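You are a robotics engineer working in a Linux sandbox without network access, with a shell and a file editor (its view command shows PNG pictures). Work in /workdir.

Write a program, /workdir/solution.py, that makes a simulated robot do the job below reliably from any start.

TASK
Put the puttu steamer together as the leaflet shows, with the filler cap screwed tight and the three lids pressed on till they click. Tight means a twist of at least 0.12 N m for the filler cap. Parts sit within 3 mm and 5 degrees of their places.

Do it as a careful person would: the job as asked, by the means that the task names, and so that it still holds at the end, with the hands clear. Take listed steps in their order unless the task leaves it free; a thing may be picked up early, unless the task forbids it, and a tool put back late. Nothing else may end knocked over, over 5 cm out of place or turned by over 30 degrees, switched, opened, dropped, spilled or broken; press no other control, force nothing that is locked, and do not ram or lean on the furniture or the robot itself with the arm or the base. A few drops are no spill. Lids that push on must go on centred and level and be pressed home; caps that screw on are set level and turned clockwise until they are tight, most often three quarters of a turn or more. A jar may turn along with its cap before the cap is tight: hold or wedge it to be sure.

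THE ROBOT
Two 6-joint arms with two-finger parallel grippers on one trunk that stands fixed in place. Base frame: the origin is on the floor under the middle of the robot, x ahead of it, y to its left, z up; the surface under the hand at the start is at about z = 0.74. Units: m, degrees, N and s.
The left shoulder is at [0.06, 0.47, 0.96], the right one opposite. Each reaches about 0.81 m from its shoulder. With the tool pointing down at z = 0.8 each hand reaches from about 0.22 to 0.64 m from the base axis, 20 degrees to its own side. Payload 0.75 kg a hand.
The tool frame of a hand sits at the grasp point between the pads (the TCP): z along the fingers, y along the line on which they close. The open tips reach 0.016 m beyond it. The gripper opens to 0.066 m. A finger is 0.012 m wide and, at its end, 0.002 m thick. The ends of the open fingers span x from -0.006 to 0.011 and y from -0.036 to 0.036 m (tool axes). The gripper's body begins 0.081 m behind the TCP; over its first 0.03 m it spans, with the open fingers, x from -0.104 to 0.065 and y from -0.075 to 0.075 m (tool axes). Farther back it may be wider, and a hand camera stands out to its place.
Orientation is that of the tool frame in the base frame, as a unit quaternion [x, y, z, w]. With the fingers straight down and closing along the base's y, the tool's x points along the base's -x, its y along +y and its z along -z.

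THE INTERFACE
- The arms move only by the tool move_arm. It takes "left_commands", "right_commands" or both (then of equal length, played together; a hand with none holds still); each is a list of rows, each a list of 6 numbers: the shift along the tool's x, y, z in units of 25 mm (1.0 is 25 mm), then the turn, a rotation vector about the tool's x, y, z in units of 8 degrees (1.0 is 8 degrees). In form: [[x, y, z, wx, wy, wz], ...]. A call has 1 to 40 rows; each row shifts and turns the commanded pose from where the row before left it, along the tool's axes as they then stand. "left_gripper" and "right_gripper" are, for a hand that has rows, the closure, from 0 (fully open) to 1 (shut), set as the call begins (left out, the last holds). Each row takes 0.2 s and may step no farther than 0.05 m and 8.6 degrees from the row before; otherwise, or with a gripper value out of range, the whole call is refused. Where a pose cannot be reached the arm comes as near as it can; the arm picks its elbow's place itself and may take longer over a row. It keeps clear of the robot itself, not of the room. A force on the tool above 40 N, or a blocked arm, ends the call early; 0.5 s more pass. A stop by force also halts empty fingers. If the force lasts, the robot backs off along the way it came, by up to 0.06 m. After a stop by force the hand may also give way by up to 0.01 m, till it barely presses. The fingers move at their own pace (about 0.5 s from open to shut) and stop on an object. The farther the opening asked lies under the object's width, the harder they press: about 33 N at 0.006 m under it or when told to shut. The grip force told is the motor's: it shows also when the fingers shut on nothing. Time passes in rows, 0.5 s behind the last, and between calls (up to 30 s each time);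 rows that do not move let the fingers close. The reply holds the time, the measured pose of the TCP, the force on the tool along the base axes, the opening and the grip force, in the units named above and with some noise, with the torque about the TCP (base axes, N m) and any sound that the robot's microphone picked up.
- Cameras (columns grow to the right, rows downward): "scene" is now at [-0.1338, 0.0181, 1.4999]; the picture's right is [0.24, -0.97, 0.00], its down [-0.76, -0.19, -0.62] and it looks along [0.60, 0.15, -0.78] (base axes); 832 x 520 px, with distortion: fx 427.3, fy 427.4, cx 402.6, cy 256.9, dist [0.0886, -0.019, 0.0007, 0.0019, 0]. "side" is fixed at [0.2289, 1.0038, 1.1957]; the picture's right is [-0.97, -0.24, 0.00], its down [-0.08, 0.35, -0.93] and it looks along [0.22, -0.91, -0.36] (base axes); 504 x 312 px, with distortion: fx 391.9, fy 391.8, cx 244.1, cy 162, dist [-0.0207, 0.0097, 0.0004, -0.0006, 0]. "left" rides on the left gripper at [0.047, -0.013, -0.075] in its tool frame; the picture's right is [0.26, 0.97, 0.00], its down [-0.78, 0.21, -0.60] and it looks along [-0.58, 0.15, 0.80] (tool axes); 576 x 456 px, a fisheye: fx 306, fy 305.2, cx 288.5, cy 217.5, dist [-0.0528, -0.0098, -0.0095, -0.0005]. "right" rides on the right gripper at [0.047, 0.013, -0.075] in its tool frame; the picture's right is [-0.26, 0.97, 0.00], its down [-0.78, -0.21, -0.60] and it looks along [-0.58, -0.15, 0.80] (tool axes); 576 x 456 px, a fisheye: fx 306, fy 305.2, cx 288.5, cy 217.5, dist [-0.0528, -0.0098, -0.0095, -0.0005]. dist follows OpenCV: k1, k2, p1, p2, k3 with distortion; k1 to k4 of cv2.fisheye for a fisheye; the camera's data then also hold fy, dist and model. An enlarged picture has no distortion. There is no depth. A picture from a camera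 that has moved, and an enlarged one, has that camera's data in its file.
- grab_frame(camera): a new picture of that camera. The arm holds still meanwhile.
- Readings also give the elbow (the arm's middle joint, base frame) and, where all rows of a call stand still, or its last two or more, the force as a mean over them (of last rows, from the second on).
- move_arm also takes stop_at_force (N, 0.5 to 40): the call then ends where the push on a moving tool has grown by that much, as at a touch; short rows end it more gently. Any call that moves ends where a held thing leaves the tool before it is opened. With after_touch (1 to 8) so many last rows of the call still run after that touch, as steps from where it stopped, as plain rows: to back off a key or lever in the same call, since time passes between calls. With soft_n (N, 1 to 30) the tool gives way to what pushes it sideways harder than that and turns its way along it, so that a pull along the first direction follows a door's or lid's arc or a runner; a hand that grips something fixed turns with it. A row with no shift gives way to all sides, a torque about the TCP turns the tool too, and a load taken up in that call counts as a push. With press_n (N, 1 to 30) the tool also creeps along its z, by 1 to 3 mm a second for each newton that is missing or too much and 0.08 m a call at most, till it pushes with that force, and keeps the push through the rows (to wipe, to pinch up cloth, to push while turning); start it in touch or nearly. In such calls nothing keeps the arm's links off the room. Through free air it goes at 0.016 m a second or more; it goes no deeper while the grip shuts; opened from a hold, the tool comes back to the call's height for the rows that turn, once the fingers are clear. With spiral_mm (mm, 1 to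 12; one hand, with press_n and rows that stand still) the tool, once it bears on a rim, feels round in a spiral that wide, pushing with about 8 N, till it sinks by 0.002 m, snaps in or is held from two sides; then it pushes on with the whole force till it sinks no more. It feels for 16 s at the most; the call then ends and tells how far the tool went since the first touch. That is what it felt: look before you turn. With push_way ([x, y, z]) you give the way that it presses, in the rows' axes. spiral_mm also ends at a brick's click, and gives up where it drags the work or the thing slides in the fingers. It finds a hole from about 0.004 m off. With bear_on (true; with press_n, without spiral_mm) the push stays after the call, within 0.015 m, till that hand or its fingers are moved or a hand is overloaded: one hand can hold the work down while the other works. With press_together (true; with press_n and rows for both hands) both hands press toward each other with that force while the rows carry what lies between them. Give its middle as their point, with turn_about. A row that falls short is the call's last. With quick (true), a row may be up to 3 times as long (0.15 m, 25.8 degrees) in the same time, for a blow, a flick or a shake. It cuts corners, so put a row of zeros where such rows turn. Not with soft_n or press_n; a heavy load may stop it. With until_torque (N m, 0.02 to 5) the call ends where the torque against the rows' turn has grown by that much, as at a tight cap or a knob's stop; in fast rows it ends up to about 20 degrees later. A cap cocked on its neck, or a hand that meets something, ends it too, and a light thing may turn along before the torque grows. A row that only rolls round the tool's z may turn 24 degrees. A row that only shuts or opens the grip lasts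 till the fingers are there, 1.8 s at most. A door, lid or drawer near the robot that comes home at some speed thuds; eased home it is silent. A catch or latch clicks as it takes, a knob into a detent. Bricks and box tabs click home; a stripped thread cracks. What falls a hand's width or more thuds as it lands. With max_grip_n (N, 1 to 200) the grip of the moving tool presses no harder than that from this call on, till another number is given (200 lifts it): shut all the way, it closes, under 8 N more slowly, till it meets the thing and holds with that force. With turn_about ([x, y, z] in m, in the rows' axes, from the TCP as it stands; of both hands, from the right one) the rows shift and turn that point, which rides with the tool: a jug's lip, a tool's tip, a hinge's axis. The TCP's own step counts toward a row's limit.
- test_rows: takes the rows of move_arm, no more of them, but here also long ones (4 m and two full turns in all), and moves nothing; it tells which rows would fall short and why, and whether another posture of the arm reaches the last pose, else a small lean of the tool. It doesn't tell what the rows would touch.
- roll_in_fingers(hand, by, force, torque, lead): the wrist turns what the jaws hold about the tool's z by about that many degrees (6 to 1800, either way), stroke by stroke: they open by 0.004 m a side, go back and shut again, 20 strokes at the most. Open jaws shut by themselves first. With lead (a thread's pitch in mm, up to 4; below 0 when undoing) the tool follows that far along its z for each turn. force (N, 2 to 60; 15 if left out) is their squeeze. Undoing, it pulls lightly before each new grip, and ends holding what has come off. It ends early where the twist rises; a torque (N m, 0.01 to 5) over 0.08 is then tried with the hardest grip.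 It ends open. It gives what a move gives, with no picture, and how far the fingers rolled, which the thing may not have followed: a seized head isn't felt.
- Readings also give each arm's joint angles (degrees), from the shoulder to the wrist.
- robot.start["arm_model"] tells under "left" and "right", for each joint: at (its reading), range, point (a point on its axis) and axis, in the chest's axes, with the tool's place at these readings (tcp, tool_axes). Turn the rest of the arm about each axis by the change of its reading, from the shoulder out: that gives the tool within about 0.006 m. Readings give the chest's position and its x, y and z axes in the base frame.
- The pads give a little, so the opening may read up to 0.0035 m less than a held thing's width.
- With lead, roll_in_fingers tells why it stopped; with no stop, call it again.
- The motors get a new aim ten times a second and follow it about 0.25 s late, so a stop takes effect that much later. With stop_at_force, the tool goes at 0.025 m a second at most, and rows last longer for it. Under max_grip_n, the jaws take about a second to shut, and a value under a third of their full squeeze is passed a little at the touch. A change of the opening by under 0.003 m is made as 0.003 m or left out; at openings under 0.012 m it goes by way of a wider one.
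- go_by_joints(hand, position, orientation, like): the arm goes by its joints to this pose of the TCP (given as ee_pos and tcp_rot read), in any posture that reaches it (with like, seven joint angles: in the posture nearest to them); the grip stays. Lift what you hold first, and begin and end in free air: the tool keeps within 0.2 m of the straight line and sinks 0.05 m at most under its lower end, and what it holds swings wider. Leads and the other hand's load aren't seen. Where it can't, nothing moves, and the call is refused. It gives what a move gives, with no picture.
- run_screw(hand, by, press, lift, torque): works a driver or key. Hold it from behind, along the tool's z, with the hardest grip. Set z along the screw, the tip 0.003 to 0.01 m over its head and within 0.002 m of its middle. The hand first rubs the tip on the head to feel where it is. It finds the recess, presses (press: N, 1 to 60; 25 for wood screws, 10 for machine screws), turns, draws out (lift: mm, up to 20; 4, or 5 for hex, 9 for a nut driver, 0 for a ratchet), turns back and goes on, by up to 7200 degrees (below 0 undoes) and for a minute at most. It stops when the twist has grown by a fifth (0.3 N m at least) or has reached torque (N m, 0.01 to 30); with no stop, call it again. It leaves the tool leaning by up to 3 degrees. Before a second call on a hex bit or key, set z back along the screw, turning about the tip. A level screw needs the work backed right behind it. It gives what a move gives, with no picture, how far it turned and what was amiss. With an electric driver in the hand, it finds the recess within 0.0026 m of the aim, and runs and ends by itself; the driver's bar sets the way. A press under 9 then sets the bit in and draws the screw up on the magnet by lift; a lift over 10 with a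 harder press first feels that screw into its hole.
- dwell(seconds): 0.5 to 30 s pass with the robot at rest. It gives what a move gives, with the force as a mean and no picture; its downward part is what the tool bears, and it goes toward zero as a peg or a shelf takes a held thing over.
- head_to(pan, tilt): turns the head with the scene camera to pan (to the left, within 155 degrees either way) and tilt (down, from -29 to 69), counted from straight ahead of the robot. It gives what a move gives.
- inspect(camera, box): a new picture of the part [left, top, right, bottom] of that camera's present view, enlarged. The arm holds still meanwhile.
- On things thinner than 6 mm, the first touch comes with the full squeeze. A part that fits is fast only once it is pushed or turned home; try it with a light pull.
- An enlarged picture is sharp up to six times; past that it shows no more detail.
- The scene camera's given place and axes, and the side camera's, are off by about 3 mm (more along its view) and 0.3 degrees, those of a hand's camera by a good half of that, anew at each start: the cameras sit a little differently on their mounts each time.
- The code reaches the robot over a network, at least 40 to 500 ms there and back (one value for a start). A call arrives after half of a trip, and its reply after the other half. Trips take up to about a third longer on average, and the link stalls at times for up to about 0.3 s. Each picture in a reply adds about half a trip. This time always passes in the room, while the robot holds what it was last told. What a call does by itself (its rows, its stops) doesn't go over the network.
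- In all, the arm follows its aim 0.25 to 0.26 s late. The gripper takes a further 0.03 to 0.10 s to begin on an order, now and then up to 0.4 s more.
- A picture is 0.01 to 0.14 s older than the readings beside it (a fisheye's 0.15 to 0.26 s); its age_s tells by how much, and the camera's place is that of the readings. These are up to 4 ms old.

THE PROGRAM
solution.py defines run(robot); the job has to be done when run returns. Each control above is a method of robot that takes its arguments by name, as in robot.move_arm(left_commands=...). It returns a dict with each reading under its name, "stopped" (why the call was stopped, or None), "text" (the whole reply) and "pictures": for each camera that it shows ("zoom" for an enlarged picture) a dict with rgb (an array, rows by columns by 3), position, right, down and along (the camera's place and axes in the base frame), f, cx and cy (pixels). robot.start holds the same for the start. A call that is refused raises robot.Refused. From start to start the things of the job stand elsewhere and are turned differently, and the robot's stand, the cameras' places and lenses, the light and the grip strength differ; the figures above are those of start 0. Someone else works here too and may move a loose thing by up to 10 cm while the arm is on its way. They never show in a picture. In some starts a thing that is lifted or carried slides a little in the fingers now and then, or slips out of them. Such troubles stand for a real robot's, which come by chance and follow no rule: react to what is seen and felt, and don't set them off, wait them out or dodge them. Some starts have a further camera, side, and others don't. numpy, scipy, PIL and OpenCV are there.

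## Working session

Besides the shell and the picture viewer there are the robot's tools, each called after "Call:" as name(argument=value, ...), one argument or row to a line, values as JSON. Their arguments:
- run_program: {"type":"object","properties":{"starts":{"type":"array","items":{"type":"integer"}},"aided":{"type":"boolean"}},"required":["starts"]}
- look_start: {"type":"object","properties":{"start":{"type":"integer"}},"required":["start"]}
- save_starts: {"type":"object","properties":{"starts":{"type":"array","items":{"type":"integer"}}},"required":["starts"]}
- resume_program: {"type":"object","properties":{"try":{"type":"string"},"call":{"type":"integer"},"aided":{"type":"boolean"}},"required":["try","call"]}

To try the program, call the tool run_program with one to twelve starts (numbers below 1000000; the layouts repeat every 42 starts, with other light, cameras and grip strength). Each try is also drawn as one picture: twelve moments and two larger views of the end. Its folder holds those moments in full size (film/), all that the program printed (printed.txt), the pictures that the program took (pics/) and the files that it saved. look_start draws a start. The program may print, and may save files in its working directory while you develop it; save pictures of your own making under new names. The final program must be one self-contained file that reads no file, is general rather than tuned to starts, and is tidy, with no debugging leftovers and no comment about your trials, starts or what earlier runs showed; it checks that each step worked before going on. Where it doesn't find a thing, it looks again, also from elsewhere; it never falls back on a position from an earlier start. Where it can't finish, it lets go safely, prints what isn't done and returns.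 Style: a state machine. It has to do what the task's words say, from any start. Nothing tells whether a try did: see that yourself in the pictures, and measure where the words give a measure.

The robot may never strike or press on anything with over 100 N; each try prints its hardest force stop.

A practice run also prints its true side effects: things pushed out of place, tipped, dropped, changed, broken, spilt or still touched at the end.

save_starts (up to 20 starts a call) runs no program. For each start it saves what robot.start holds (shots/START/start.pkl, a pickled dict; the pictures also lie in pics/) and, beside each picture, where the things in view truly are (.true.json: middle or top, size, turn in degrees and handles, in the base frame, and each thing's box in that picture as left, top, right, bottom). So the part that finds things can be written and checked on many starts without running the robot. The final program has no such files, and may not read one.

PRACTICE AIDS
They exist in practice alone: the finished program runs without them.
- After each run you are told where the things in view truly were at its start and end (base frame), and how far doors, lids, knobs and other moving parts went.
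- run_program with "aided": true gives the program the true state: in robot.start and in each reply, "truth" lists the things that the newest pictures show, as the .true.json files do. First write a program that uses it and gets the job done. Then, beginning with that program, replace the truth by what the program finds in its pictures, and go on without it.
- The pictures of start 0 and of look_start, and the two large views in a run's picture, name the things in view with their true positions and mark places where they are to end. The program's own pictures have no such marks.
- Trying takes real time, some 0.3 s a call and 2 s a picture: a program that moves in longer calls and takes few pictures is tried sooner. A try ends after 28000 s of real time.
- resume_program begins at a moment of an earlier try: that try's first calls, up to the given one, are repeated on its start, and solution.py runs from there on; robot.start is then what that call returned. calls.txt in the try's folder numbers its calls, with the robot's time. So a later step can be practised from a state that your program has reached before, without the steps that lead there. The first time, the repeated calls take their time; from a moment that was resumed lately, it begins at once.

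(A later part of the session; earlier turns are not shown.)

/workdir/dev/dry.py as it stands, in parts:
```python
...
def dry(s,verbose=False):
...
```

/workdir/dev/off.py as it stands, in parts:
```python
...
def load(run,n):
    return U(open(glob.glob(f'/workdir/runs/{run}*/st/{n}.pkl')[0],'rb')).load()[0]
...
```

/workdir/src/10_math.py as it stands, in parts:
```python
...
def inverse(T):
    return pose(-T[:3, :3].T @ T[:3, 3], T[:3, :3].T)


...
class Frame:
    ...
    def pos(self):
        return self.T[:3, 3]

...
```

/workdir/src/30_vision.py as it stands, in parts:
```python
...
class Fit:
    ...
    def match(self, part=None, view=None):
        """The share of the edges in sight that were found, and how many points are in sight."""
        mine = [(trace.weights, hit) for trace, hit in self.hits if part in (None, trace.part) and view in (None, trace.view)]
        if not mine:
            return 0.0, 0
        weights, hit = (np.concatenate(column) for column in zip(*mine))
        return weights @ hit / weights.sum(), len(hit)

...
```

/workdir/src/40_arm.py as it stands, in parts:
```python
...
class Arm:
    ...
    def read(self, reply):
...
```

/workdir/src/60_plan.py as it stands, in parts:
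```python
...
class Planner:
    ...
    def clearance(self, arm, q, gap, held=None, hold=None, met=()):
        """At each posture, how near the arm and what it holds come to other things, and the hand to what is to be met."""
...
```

```bash
cd /workdir && tail -110 solution.py; tail -30 runs/023*/log.txt | cut -c1-260
```

```text
            return (3 * (arm.tool(q[0])[:3, 0] @ high) ** 2 + abs(q[0, 5] - arm.q[5]) / 2 if wide > 0.003 else np.inf), 0.0

        ways = self.planner.ways(arm, target, straddle, ANY_YAW, np.array([0, 0.02, 0.035]), check, 0, 36)
        if not ways:
            raise Trouble("no way to push the ring down")
        down, above = arm.tool(ways[0].q[:2])
        arm.set_opening(STRADDLE)
        self.travel(arm, ways[0].q[-1])
        arm.follow(arm.lines(above), 0.03)
        arm.settle(straddle[:3, 3], apply(above, straddle[:3, 3]), 0.0009)
        arm.follow(arm.lines(down), 0.02, free=False)
        note("tamp", twist_between(down, arm.T)[:3] / MM, arm.force)
        part.put(self.seat.holder, target, part.slack)
        self.jostle()
        self.rise(0.04)
        return self.check

    def recover(self):
        """After any trouble: back off, and go on with what is still in the hand or else take stock."""
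        arm, part = self.arm, self.part
        if arm and arm.load:
            arm.pause(3)
            near = norm(self.offset[:2]) < 0.02
            if self.gripping() and near and part.kind == "cap" and self.mounting and self.offset[2] < 0.0068:
                return self.regrip
            if self.gripping():
                self.rise(max(0.01, near * (self.seat.stroke + 0.6 * HOVER - self.offset[2])))
                return self.carry
            self.scene.lose(part)
            arm.load = None
        if arm and not arm.parked:
            arm.open_to(GRIPS[part.kind].opening * MM)
            self.rise(HOVER)
        return self.review

    def finish(self):
        for arm in self.scene.arms:
            self.park(arm)





def run(robot):
    Job(robot).run()


import pickle, time, os
np.set_printoptions(precision=2, suppress=True, linewidth=200)
class Proxy:
    def __init__(s, robot, n=0): s.r, s.n, s.start, s.Refused, s.t = robot, n, robot.start, robot.Refused, 0
    def __getattr__(s, name):
        if name.startswith('__'): raise AttributeError(name)
        def f(**k):
            s.n += 1; r = getattr(s.r, name)(**k); s.t = r.get('t', s.t); s.last = r
            if r.get('truth'): s.truth = r['truth']
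            for line in r['text'].splitlines():
                if any(w in line.lower() for w in ('sound', 'hear', 'click', 'thud', 'crack')): note('HEARD', line)
            if r.get('stopped'): note('STOPPED', r['stopped'])
            return r
        return f
class P(pickle.Pickler):
    def persistent_id(s, o): return 'robot' if isinstance(o, Proxy) else ('c', o.__name__) if isinstance(o, type) and globals().get(o.__name__) is o and o.__module__ == Job.__module__ else None
class U(pickle.Unpickler):
    def persistent_load(s, i): return ROBOT if i == 'robot' else globals()[i[1]]
def overlay(view, fit):
    im = view.rgb[..., ::-1].copy(); im[view.free == 0] = im[view.free == 0] * 0.7 + np.array([40, 0, 0])
    for trace, hit in fit.hits:
        if trace.view is view:
            for (u, v), h in zip(np.round(trace.uv).astype(int), hit): im[v, u] = (0, 255, 0) if h else (0, 0, 255)
    return im
def note(tag, *a):
    log = open('log.txt', 'a'); head = f'{ROBOT.n:4d} {ROBOT.t:6.1f}'
    if tag == 'state':
        job, st = a; a = (st.__name__, job.todo[:1], job.arm and job.arm.name, f'cpu {time.process_time():.0f} wall {time.time() - T0:.0f}')
        os.makedirs('st', exist_ok=True); ov = job.scene.overview
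        if ov is not None: ov.rgb = ov.image = ov.smooth = ov.free = None
        with open(f'st/{ROBOT.n}.pkl', 'wb') as f: P(f).dump((job, st.__name__))
    if tag == 'look':
        fit, focus, good, lvl = a; os.makedirs('ov', exist_ok=True); out = []
        for k, v in enumerate(fit.views):
            cv2.imwrite(f'ov/{ROBOT.n:04d}_{k}{'abcd'[lvl]}.jpg', overlay(v, fit), [cv2.IMWRITE_JPEG_QUALITY, 93])
            out.append('%.2f/%d' % fit.match(None, v) + ''.join(' %s %.2f/%d' % ((p.kind,) + fit.match(p, v)) for p in focus))
        a = (good, lvl, ' | '.join(out), 'u %.1f' % norm(fit.u), 'low:' + ','.join('%s %.2f/%d' % ((p.kind,) + fit.match(p)) for p in fit.parts if fit.match(p)[0] < .6 and fit.match(p)[1] > 25))
    if tag == 'grasp': a = a[:2] + (a[2] * np.repeat([1000, 57.3], 3),)
    if tag == 'confirm': a = (a[0], a[1] * 1000, '%.2f/%d' % a[2])
    print(head, tag, *[round(x, 4) if isinstance(x, float) else x for x in a], file=log)
def run(robot):
    global ROBOT, T0
    T0 = time.time(); ROBOT = Proxy(robot)
    LEAFLET[:] = [s for s in LEAFLET if s[0] not in SKIP and s not in SKIP]
    if RESUME:
        ROBOT.n = RESUME[1]; job, name = U(open(f'/workdir/runs/{RESUME[0]}/st/{RESUME[1]}.pkl', 'rb')).load()
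        job.troubles.clear()
        job.run(getattr(job, RESUME[2] if len(RESUME) > 2 else name.lstrip("_")))
    else:
        job = Job(ROBOT)
        job.run()
    note('state', job, job.review)
    print('todo', job.todo[:1], len(job.todo), 'wall', round(time.time() - T0))


def replan(self):
    self.way = self.planner.transfer(self.arm, self.part, self.seat_for(*self.step))[1]; self.seat = self.seat_for(*self.step)
    return self.approach
Job.replan = replan


RESUME=None; SKIP=()
PATIENCE=2; RESUME=('014_start0',111,'replan')
 430  995.4 press 30 [-1.87  3.63 -0.18] [ 3.6 -3.3 28.5] ['stopped', 'text', 't', 'chest position', 'chest axes', 'head pan, tilt', 'pictures'] .0]
chest position: [-0.0002, -0.0001, 0.96]
chest axes: [[1.0, 0.0, 0.0004], [0.0, 1.0, 0.0002], [-0.0004, -0.0002, 1.0]]
head pan, tilt: [9.8, 51.2]
 431  997.1 press 35 [-1.87  4.15 -0.25] [ 7.3 -6.3 35.4] ['stopped', 'text', 't', 'chest position', 'chest axes', 'head pan, tilt', 'pictures'] .0]
chest position: [-0.0003, -0.0001, 0.96]
chest axes: [[1.0, 0.0, 0.0005], [0.0, 1.0, 0.0002], [-0.0005, -0.0002, 1.0]]
head pan, tilt: [9.8, 51.2]
 431  997.1 TROUBLE the lid doesn't click
 431  997.1 state recover [('lid', 0)] left cpu 73 wall 1581
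 433 1001.4 followed 0.07 True [ -36.91   36.61   48.73   -2.63   76.26 -158.59] [ 0.   -0.33 -0.08 -0.03 -0.26 -0.07] [-0.    0.26 -5.3   0.15  5.01 -0.56] [ 0.    0.07 -0.93  0.02  0.86 -0.09] [-0.06 -0.76 -0.38  0.15 -0.1  -0.43] [-0.06 -0.25  0.54 -0.02 -0
 433 1001.4 state carry [('lid', 0)] left cpu 73 wall 1593
 433 1001.4 way 0.1327 [ -34.22   39.62   48.92  -10.2    76.12 -135.43] 0.0
 434 1004.2 followed 0.18 True [ -34.22   40.1    43.33   -9.98   81.08 -136.64] [ 0.   -0.31  0.08 -0.12 -0.28  0.05] [ 2.69  3.16 -5.49 -7.38  4.56 21.87] [ 0.32  0.38 -0.65 -0.88  0.54  2.61] [ 0.08 -0.98 -0.24 -0.29 -0.17 -0.05] [-0.06 -0.25  0.52 -0.02 -0
 434 1004.2 state align [('lid', 0)] left cpu 73 wall 1598
 436 1004.2 look False 0 0.89/507 lid 0.80/99 tube 0.00/0 | 0.81/1263 lid 0.87/161 tube 0.18/94 u 3.2 low:tube 0.18/94,sleeve 0.59/128,sieve 0.50/55
 436 1004.2 look False 1 0.89/516 lid 0.81/98 tube 0.78/9 | 0.81/1311 lid 0.88/161 tube 0.26/89 u 3.3 low:tube 0.32/98,sleeve 0.58/186,sieve 0.50/55
 436 1004.2 look False 3 0.88/513 lid 0.81/98 tube 0.50/14 | 0.86/1291 lid 0.87/161 tube 0.55/51 u 2.6 low:tube 0.53/65,sieve 0.50/55
 436 1004.2 TROUBLE the lid is not seen in the hand
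 436 1004.2 state recover [('lid', 0)] left cpu 77 wall 1606
 438 1013.0 followed 0.07 True [ -34.24   40.74   40.65   -9.76   83.47 -137.21] [-0.04 -0.47  0.41 -0.04 -0.29  0.04] [-0.    0.38 -2.56  0.06  2.12 -0.5 ] [ 0.    0.21 -1.31  0.03  1.07 -0.25] [-0.1  -1.13  0.12  0.11 -0.26 -0.31] [-0.06 -0.32  0.54 -0.05 -0
 438 1013.0 state carry [('lid', 0)] left cpu 77 wall 1614
 438 1013.0 way 1.2427 [ -32.08   48.84   33.11  -15.65   91.67 -106.49] 0.0
 439 1016.0 followed 0.18 True [ -32.08   50.77   24.77  -15.87   97.72 -108.61] [ 0.07 -0.25  1.13 -0.19 -0.83  0.15] [  2.12   9.56 -15.47  -6.15  13.96  28.64] [ 0.2   0.89 -1.44 -0.57  1.3   2.66] [ 0.16 -1.2   0.96 -0.39 -0.86  0.07] [-0.06 -0.32  0.64 -0
 439 1016.0 state align [('lid', 0)] left cpu 77 wall 1618
 441 1016.0 look False 0 0.83/526 lid 0.64/97 tube 0.00/0 | 0.81/1247 lid 0.84/159 tube 0.20/98 u 2.7 low:tube 0.20/98,sieve 0.41/61
 441 1016.0 look False 1 0.85/527 lid 0.72/99 tube 0.00/0 | 0.82/1243 lid 0.84/159 tube 0.29/102 u 2.4 low:tube 0.29/102,sleeve 0.56/118,sieve 0.41/61
 441 1016.0 look False 3 0.86/526 lid 0.71/99 tube 0.00/0 | 0.82/1287 lid 0.83/160 tube 0.23/96 u 1.9 low:tube 0.23/96,sieve 0.41/61
 441 1016.0 TROUBLE the lid is not seen in the hand
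 441 1016.0 state review [('lid', 0)] left cpu 81 wall 1626
```

```bash
cd /workdir && cat > dev/prof.py <<'E'
import sys,glob,re,collections
for run in sys.argv[1:]:
    rows=[]
    for l in open(glob.glob(f'/workdir/runs/{run}*/log.txt')[0]):
        m=re.match(r"\s*(\d+)\s+([\d.]+) state (\w+) (\[.*\]) (\w+) cpu (\d+) wall (\d+)",l)
        if m: rows.append((int(m[1]),float(m[2]),m[3],m[4],int(m[6]),int(m[7])))
    S=collections.defaultdict(lambda:[0,0,0,0,0])
    for a,b in zip(rows,rows[1:]):
        if a[1]==0 and a[0]>0: continue
        s=S[a[2]]; s[0]+=1; s[1]+=b[0]-a[0]; s[2]+=b[1]-a[1]; s[3]+=b[4]-a[4]; s[4]+=b[5]-a[5]
    for k,s in sorted(S.items(),key=lambda x:-x[1][4]): print(f'{k:13s} n {s[0]:3d} calls {s[1]:4d} sim {s[2]:6.0f} cpu {s[3]:4d} wall {s[4]:5d}')
    print('total',[round(sum(s[i] for s in S.values())) for i in range(5)])
E
python3 dev/prof.py 023 014_start0; nproc; grep -n "press" runs/023*/log.txt | cut -c1-120
```

```text
hook          n   7 calls   57 sim     83 cpu    0 wall   280
align         n  18 calls   59 sim     97 cpu   28 wall   234
grasp         n  16 calls   54 sim    153 cpu    0 wall   233
lower         n  12 calls   32 sim     91 cpu    0 wall   215
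approach      n  15 calls   36 sim    146 cpu   13 wall   198
carry         n  18 calls   18 sim     87 cpu    5 wall   160
release       n  15 calls   30 sim     65 cpu    1 wall   113
check         n  12 calls   24 sim      0 cpu   29 wall    77
press         n   1 calls    8 sim     15 cpu    0 wall    49
enter         n   6 calls    6 sim     15 cpu    0 wall    33
recover       n   2 calls    4 sim     13 cpu    0 wall    20
choose        n  15 calls    0 sim      0 cpu    4 wall     8
total [137, 328, 764, 80, 1620]
screw         n   4 calls   14 sim     54 cpu    0 wall   237
survey        n   1 calls   31 sim     62 cpu   15 wall   143
regrip        n   3 calls   22 sim     40 cpu    2 wall    86
grasp         n   3 calls   11 sim     32 cpu    0 wall    78
align         n   2 calls   15 sim     27 cpu    3 wall    66
approach      n   3 calls    7 sim     18 cpu    2 wall    33
enter         n   2 calls    3 sim      8 cpu    0 wall    22
carry         n   2 calls    2 sim     10 cpu    1 wall    21
release       n   2 calls    5 sim      9 cpu    0 wall    20
check         n   2 calls    4 sim      0 cpu    3 wall    15
lower         n   1 calls    1 sim      2 cpu    0 wall     8
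start_thread  n   1 calls    1 sim      2 cpu    0 wall     7
choose        n   3 calls    0 sim      0 cpu    0 wall     0
total [29, 116, 262, 26, 736]
2
604: 423  982.2 state press [('lid', 0)] left cpu 73 wall 1532
605: 424  985.2 press 4 [-0.27 -0.01  1.22] [ 7.6 -5.3 11.7] ['stopped', 'text', 't', 'chest position', 'chest axes', 'h
609: 425  986.9 press 8 [-0.73  0.09  1.32] [ 5.9 -4.6 13.9] ['stopped', 'text', 't', 'chest position', 'chest axes', 'h
613: 426  988.6 press 12 [-0.83  0.77  1.3 ] [ 3.4 -4.2 14.6] ['stopped', 'text', 't', 'chest position', 'chest axes', '
617: 427  990.3 press 16 [-1.03  1.74  0.9 ] [ 2.2 -2.5 16.5] ['stopped', 'text', 't', 'chest position', 'chest axes', '
622: 428  992.0 press 20 [-1.43  2.58  0.02] [ 4.  -3.1 19.8] ['stopped', 'text', 't', 'chest position', 'chest axes', '
626: 429  993.7 press 25 [-1.53  2.74 -0.11] [ 5.1 -4.2 26.2] ['stopped', 'text', 't', 'chest position', 'chest axes', '
630: 430  995.4 press 30 [-1.87  3.63 -0.18] [ 3.6 -3.3 28.5] ['stopped', 'text', 't', 'chest position', 'chest axes', '
634: 431  997.1 press 35 [-1.87  4.15 -0.25] [ 7.3 -6.3 35.4] ['stopped', 'text', 't', 'chest position', 'chest axes', '
```

```bash
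cd /workdir && grep -n "HEARD" runs/023*/log.txt | head; grep -n "press 20" runs/023*/log.txt | cut -c1-300; (python3 dev/dry.py $(seq 0 2 39) > tmp/dry_a.txt 2>&1 & python3 dev/dry.py $(seq 1 2 39) > tmp/dry_b.txt 2>&1; wait); cat tmp/dry_a.txt tmp/dry_b.txt | sort -n | cut -c1-250
```

```text
621: 428  992.0 HEARD heard: snap
622: 428  992.0 press 20 [-1.43  2.58  0.02] [ 4.  -3.1 19.8] ['stopped', 'text', 't', 'chest position', 'chest axes', 'head pan, tilt', 'heard', 'pictures']  position: [-0.0001, -0.0, 0.96]
0 32s pl0 ca0 ri0_20 ri0_20 ri0_20 tu-46 tuR-30 tu-30 tuR-30 tu-30 sl-22/1/2_18 sl-38 slR-30 sl-30 si-30/0/2_24 si-30/0/2_24 si-30/0/3_24 li-20 li-20 li-40
1 37s pl0 ca0 ri0_20 ri0_20 ri0_20 tu-46 tuR-38 tu-30 tuR-30 tu-30 sl-30/3/2 sl-30 slR-30 sl-30 si-30/0/2_24 si-30/0/2_24 si-30/0/3_24 li-20 li-20 liR-20 li-20
2 24s pl0 ca0 ri0_20 ri0_20 ri0_20 tu-38 tuR-38/2/0 tu-30 tuR-30 tu-30 sl-30/0/2 sl-30 sl-38 si-30/0/2_24 si-30/0/2_24 si-30/0/2_24 li-20 li-20 liR-20 li-20
3 10s pl0 ca-15 ri0_20 ri0_20 ri0_20 tu50/1/2 tuR-30 tu-30 !!! ('tube', 2) no way to bring a tube to its place
4 23s pl0 ca0 ri0_20 ri0_20 ri0_20 tu-38/2/1 tu50/2/2 tuR-30 tu-30 sl-30/1/2 sl-30 slR-30 sl-30 si-30/0/2_24 si-30/0/2_24 si-30/0/2_24 li-20 li-20 li-20
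5 37s pl0 ca-15 ri0_20 ri0_20 ri0_20 tuR-38/2/0 tu-30 tuR-30 tu-30 tuR-30 tu-30 slR-30 sl-30/0/5_36 slR-30 sl-30/0/2 slR-30 sl-30 si-38/0/2_24 si-38/0/3_24 si-30/0/2_24 li-20 li-20 liR-20 li-20
6 18s pl0 ca0 ri0_20 ri0_20 ri0_20 tu-38 tu50/1/2 tuR-30 tu-30 sl-22/0/4_18 sl-30 slR-30 sl-30 si-38/0/3_24 si-30/0/2_24 si-30/0/2_24 li-20 li-20 li-30
7 24s pl0 ca-15 ri0_20 ri0_20 ri0_20 tu-46 tuR-30 tu-30 tuR-30 tu-30 sl-22/1/2_18 sl-30 slR-30 sl-30 si-30/0/2_24 si-30/0/2_24 si-30/0/2_24 li-20 li-20 li-30
8 18s pl0 ca0 ri0_20 ri0_20 ri0_20 tu-38 tu-46 tuR-30 tu-30 sl-22/0/4_18 sl-30 slR-30 sl-30 si-38/0/3_24 si-30/0/2_24 si-30/0/2_24 li-20 li-20 li-30
9 26s pl0 ca0 ri0_20 ri0_20 ri0_20 tu-38 tuR-30 tu-30 tuR-30 tu-30 sl-22/0/2_18 sl-30 slR-30 sl-30 si-30/0/2_24 si-30/0/2_24 si-30/0/2_24 li-40 liR-20 li-20 liR-20 li-20
10 39s pl10 ca0 ri0/0/2_20 ri0_20 ri0_20 tuR-30 tu-30 tuR-30 tu-30 tuR-30 tu-30 slR-22 sl-22/1/4_18 slR-30 sl-30/1/2 slR-30 sl-30 si-38/0/3_24 si-38/0/2_24 si-30/0/2_24 li-30 liR-20 li-20 liR-20 li-20
11 23s pl0 ca0 ri0_20 ri0_20 ri0_20 tu-38 tuR-38 tu-30 tuR-30 tu-30 sl-22/0/2_18 sl-38 slR-30 sl-30 si-30/0/2_24 si-30/0/2_24 si-30/0/2_24 li-20 li-20 liR-20 li-20
12 22s pl0 ca0 ri0_20 ri0_20 ri0_20 tu-30 tuR-30 tu-30 tuR-30 tu-30 sl-30/1/2 sl-30 slR-30 sl-30 si-30/0/2_24 si-30/0/2_24 si-30/0/2_24 li-20 li-20 li50/2/1
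13 20s pl0 ca0 ri0_20 ri0_20 ri0_20 tu-30 tuR-38/3/1 tu-30 tuR-30 tu-30 sl-22/0/2_18 sl-30 slR-30 sl-30 si-30/0/2_24 si-30/0/2_24 si-30/0/2_24 li-20 li-20 liR-20 li-20
14 13s pl0 ca0 ri0_20 ri0_20 ri0_20 tu-46 tuR-38/2/0 tu-30 tuR-30 tu-30 sl-30/0/2 !!! ('sleeve', 1) no free way for the left arm
15 16s pl0 ca0 ri0_20 ri0_20 ri0_20 tu-38 tu50/2/2 tuR-30 tu-30 sl-22/0/2_18 sl-46 slR-30 sl-30 si-30/0/2_24 si-30/0/2_24 si-30/0/2_24 li-20 li-20 li-30
16 18s pl0 ca0 ri0_20 ri0_20 ri0_20 tu-38 tuR-30 tu-30 tuR-30 tu-30 sl-22/1/2_18 sl-30 slR-30 sl-30 si-30/0/2_24 si-30/0/2_24 si-30/0/2_24 li-20 li-20 li-40
17 26s pl0 ca30 ri0_20 ri0_20 ri0_20 tuR-30 tu-30 tuR-30 tu-30 tuR-30 tu-30 slR-22 sl-22/1/3_18 sl50/1/2 slR-30 sl-30 si-38/0/2_24 si-38/0/3_24 si-30/0/2_24 li-20 li-20 li-40
18 1s pl0 !!! ('cap', 0) no way to bring a cap to its place
19 18s pl0 ca0 ri0_20 ri0_20 ri0_20 tu-38 tu-46 tuR-30 tu-30 sl-22/1/2_18 sl-30 slR-30 sl-30 si-30/0/2_24 si-30/0/2_24 si-30/0/2_24 li-20 li-20 liR-20 li-20
20 1s pl0 !!! ('cap', 0) no way to bring a cap to its place
21 26s pl10 ca-15 ri0/0/2_20 ri0_20 ri0_20 tuR-38 tu-30 tuR-38 tu-30 tuR-30 tu-30 sl-22/0/4_18 slR-30 sl-30/0/2 slR-30 sl-30 si-38/0/3_24 si-38/0/2_24 si-30/0/2_24 li-30 li-40 liR-20 li-20
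22 18s pl0 ca0 ri0_20 ri0_20 ri0_20 tu-30 tuR-30/3/1 tu-30 tuR-30 tu-30 sl-22/0/2_18 sl-30 slR-30 sl-30 si-30/0/2_24 si-30/0/2_24 si-30/0/2_24 li-20 li-20 li-30
23 21s pl0 ca0/2/0 ri0_20 ri0_20 ri0_20 tu-38 tuR-38/3/0 tu-30 tuR-30 tu-30 sl-22/1/2_18 sl-30 slR-30 sl-30 si-30/0/2_24 si-30/0/2_24 si-30/0/2_24 li-20 li-20 li-20
24 16s pl0 ca0 ri0_20 ri0_20 ri0_20 tu-38 tu-46 tuR-30 tu-30 sl-22/1/2_18 sl-30 slR-30 sl-30 si-30/0/2_24 si-30/0/2_24 si-30/0/2_24 li-20 li-20 li-40
25 23s pl0 ca0 ri0_20 ri0_20 ri0_20 tu-38 tuR-38 tu-30 tuR-30 tu-30 sl-22/1/2_18 sl-38 slR-30 sl-30 si-30/0/2_24 si-30/0/2_24 si-30/0/2_24 li-20 li-20 li-30
26 17s pl0 ca0 ri0_20 ri0_20 ri0_20 tu-38 tuR-30 tu-30 tuR-30 tu-30 sl-22/0/3_18 sl-30 slR-30 sl-30 si-30/0/2_24 si-30/0/2_24 si-30/0/2_24 li-20 li-20 li-40
27 45s pl10 ca0 ri0/0/2_20 ri0_20 ri0_20 tuR-30 tu-30 tuR-30 tu-30 tuR-30 tu-30 slR-30 sl-30/0/5_48 slR-30 sl-30/1/2 slR-30 sl-30 si-38/0/3_24 si-38/0/2_24 si-30/0/2_24 li-30 li50/2/0 liR-20 li-20
28 18s pl0 ca0 ri0_20 ri0_20 ri0_20 tu-30 tu-38 tuR-30 tu-30 sl-22 sl-30 sl-46/1/2 si-30/0/3_24 si-30/0/3_24 si-30/0/3_24 li-20 li-20 li-20
29 28s pl0 ca0 ri0_20 ri0_20 ri0_20 tu-46 tuR-38 tu-30 tuR-30 tu-30 sl-22/0/2_18 sl-30 slR-30 sl-30 si-30/0/2_24 si-30/0/2_24 si-30/0/3_24 li-30 liR-20 li-20 liR-20 li-20
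30 32s pl0 ca-15 ri0_20 ri0_20 ri0_20 tu-46/2/1 tuR-30 tu-30 tuR-30 tu-30 sl-30/2/4_36 sl-38/0/2 slR-30 sl-30 si-38/0/2_24 si-38/0/3_24 si-30/0/2_24 li-20 li-20 liR-20 li-20
31 25s pl0 ca0 ri0_20 ri0_20 ri0_20 tu-38 tu50/1/2 tuR-30 tu-30 sl-22/0/2_18 sl-30 slR-30 sl-30 si-30/0/2_24 si-30/0/2_24 si-30/0/2_24 li-20 li-30 liR-20 li-20
32 49s pl0 ca-15 ri0/0/2_20 ri0_20 ri0_20 tuR-30 tu-30 tuR-30 tu-30 tuR-30 tu-30 slR-30 sl-30/0/5_48 slR-30 sl-30/0/2 slR-30 sl-30 si-38/0/3_24 si-38/0/2_24 si-30/0/2_24 li-30 li-30 liR-20 li-20
33 51s pl20 ca-15 ri10_20 ri0/0/2_20 ri0_20 tuR-30 tu-30 tuR-30 tu-30 tuR-30 tu-30 sl-30/1/4_36 slR-22 sl-30/1/3 slR-30 sl-30 si-46/1/2_24 si-38/0/2_24 si-30/0/2_24 li-30 liR-20 li-30 liR-20 li-20
34 20s pl0 caR-15/0/2 ca0 ri0_20 ri0_20 ri0_20 tu-38 tuR-38 tu-30 tuR-30 tu-30 sl-30/1/2 !!! ('sleeve', 1) no free way for the left arm
35 25s pl0 ca0 ri0_20 ri0_20 ri0_20 tu-38 tuR-30 tu-30 tuR-30 tu-30 sl-22/0/2_18 sl-38 slR-30 sl-30 si-30/0/2_24 si-30/0/3_24 si-30/0/2_24 li-20 li-20 li-40
36 53s pl10 ca0 ri0/0/2_20 ri0_20 ri-10_20 tu50 tuR-30 tu-30 tuR-30 tu-30 slR-30 sl-22/1/4_18 slR-30 sl-30/1/2 slR-30 sl-30 si-38/0/3_24 si-38/0/2_24 si-30/0/2_24 liR-20 li-30 liR-20 li-20 liR-20 li-20
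37 29s pl0 ca0 ri0_20 ri0_20 ri0_20 tuR-30 tu-30 tuR-46/0/2 tu-30 tuR-30 tu-30 sl-30/1/2 sl-30 slR-30 sl-30 si-30/0/2_24 si-30/0/2_24 si-30/0/2_24 li-20 li-20 li-40
38 22s pl0 ca0 ri0_20 ri0_20 ri0_20 tu-30 tu-46 tuR-30 tu-30 sl-30 sl-30 slR-30 sl-30 si-30/0/3_24 si-30/0/3_24 si-30/0/2_24 li-20 li-20 li-30
39 36s pl10 ca0 ri0/0/2_20 ri0_20 ri0_20 tuR-46/2/2 tu-30 tuR-30/2/0 tu-30 tuR-30 tu-30 sl-30/1/5_48 slR-30 sl-30/1/2 slR-30 sl-30 si-38/0/3_24 si-38/0/3_24 si-30/0/2_24 li-30 li-40 liR-20 li-20
```

```bash
cd /workdir && cat > tmp/t.py <<'E'
exec(open('/workdir/dev/dry.py').read().split("if __name__")[0])
for s in (18,20,14,34):
    job=dry(s)
    sc=job.scene
    for p in sc.parts:
        if p.parent is sc.board: print('   ',p.kind,(p.pos[:2]*1000).round(),end='')
    print()
    print('  arm',job.arm.name,np.degrees(job.arm.q).round(),'goal',np.degrees(job.way.q[-1]).round(), 'load',job.arm.load and job.arm.load.kind)
    arm=job.arm; hold=arm.load and inverse(arm.T)@arm.load.T
    print('  rooms',job.planner.clearance(arm,np.array([arm.q,job.way.q[-1]]),arm.gap,arm.load,hold)[0])
E
python3 tmp/t.py
```

```text
18 1s pl0 !!! ('cap', 0) no way to bring a cap to its place
    pot [485. 125.]    ring [299. 419.]    tube [ 662. -126.]    sleeve [450. -35.]    sieve [560. 500.]    ring [337. 325.]    tube [ 541. -132.]    sleeve [ 423. -139.]    sieve [324. 521.]    ring [337. 235.]    tube [ 560. -225.]    sleeve [ 437. -238.]    sieve [462. 529.]    cap [326.  42.]    lid [311. 134.]    lid [301.  24.]    lid [301. -86.]
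  arm left [-39.  56.  43.  -0.  82.   8.] goal [-39.  56.  43.  -0.  81.   8.] load None
  rooms [0.01 0.01]
20 2s pl0 !!! ('cap', 0) no way to bring a cap to its place
    pot [481. 166.]    ring [346. 446.]    tube [557.   7.]    sleeve [433.   5.]    sieve [542. 562.]    ring [331. 365.]    tube [579. -70.]    sleeve [474. -89.]    sieve [472. 541.]    ring [301.  30.]    tube [ 572. -205.]    sleeve [ 465. -218.]    sieve [360. 539.]    cap [501.   2.]    lid [319. 133.]    lid [309.  23.]    lid [309. -87.]
  arm left [-36.  49.  55.   0.  76. -42.] goal [-36.  49.  56.   0.  75. -42.] load None
  rooms [0.01 0.01]
14 11s pl0 ca0 ri0_20 ri0_20 ri0_20 tu-46 tuR-38/2/0 tu-30 tuR-30 tu-30 sl-30/0/2 !!! ('sleeve', 1) no free way for the left arm
    pot [488. 184.]    sleeve [498.  26.]    sieve [598. 546.]    sieve [528. 547.]    sleeve [ 443. -217.]    sieve [333. 560.]    lid [345.   3.]    lid [ 335. -107.]    lid [ 335. -217.]
  arm left [ -19.   44.   37.  -28.   89. -109.] goal [-55.  73.  27.  30.  74.  99.] load None
  rooms [0.03 0.01]
34 14s pl0 caR-15/0/2 ca0 ri0_20 ri0_20 ri0_20 tu-38 tuR-38 tu-30 tuR-30 tu-30 sl-30/1/2 !!! ('sleeve', 1) no free way for the left arm
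    pot [480. 175.]    sieve [579. 549.]    sieve [480. 550.]    sleeve [ 426. -220.]    sieve [337. 564.]    lid [355.  26.]    lid [345. -84.]    lid [ 345. -194.]
  arm left [-58.  70.  34.  31.  77.  85.] goal [-51.  43.  40.  29.  91. 104.] load sleeve
  rooms [0.02 0.02]
```

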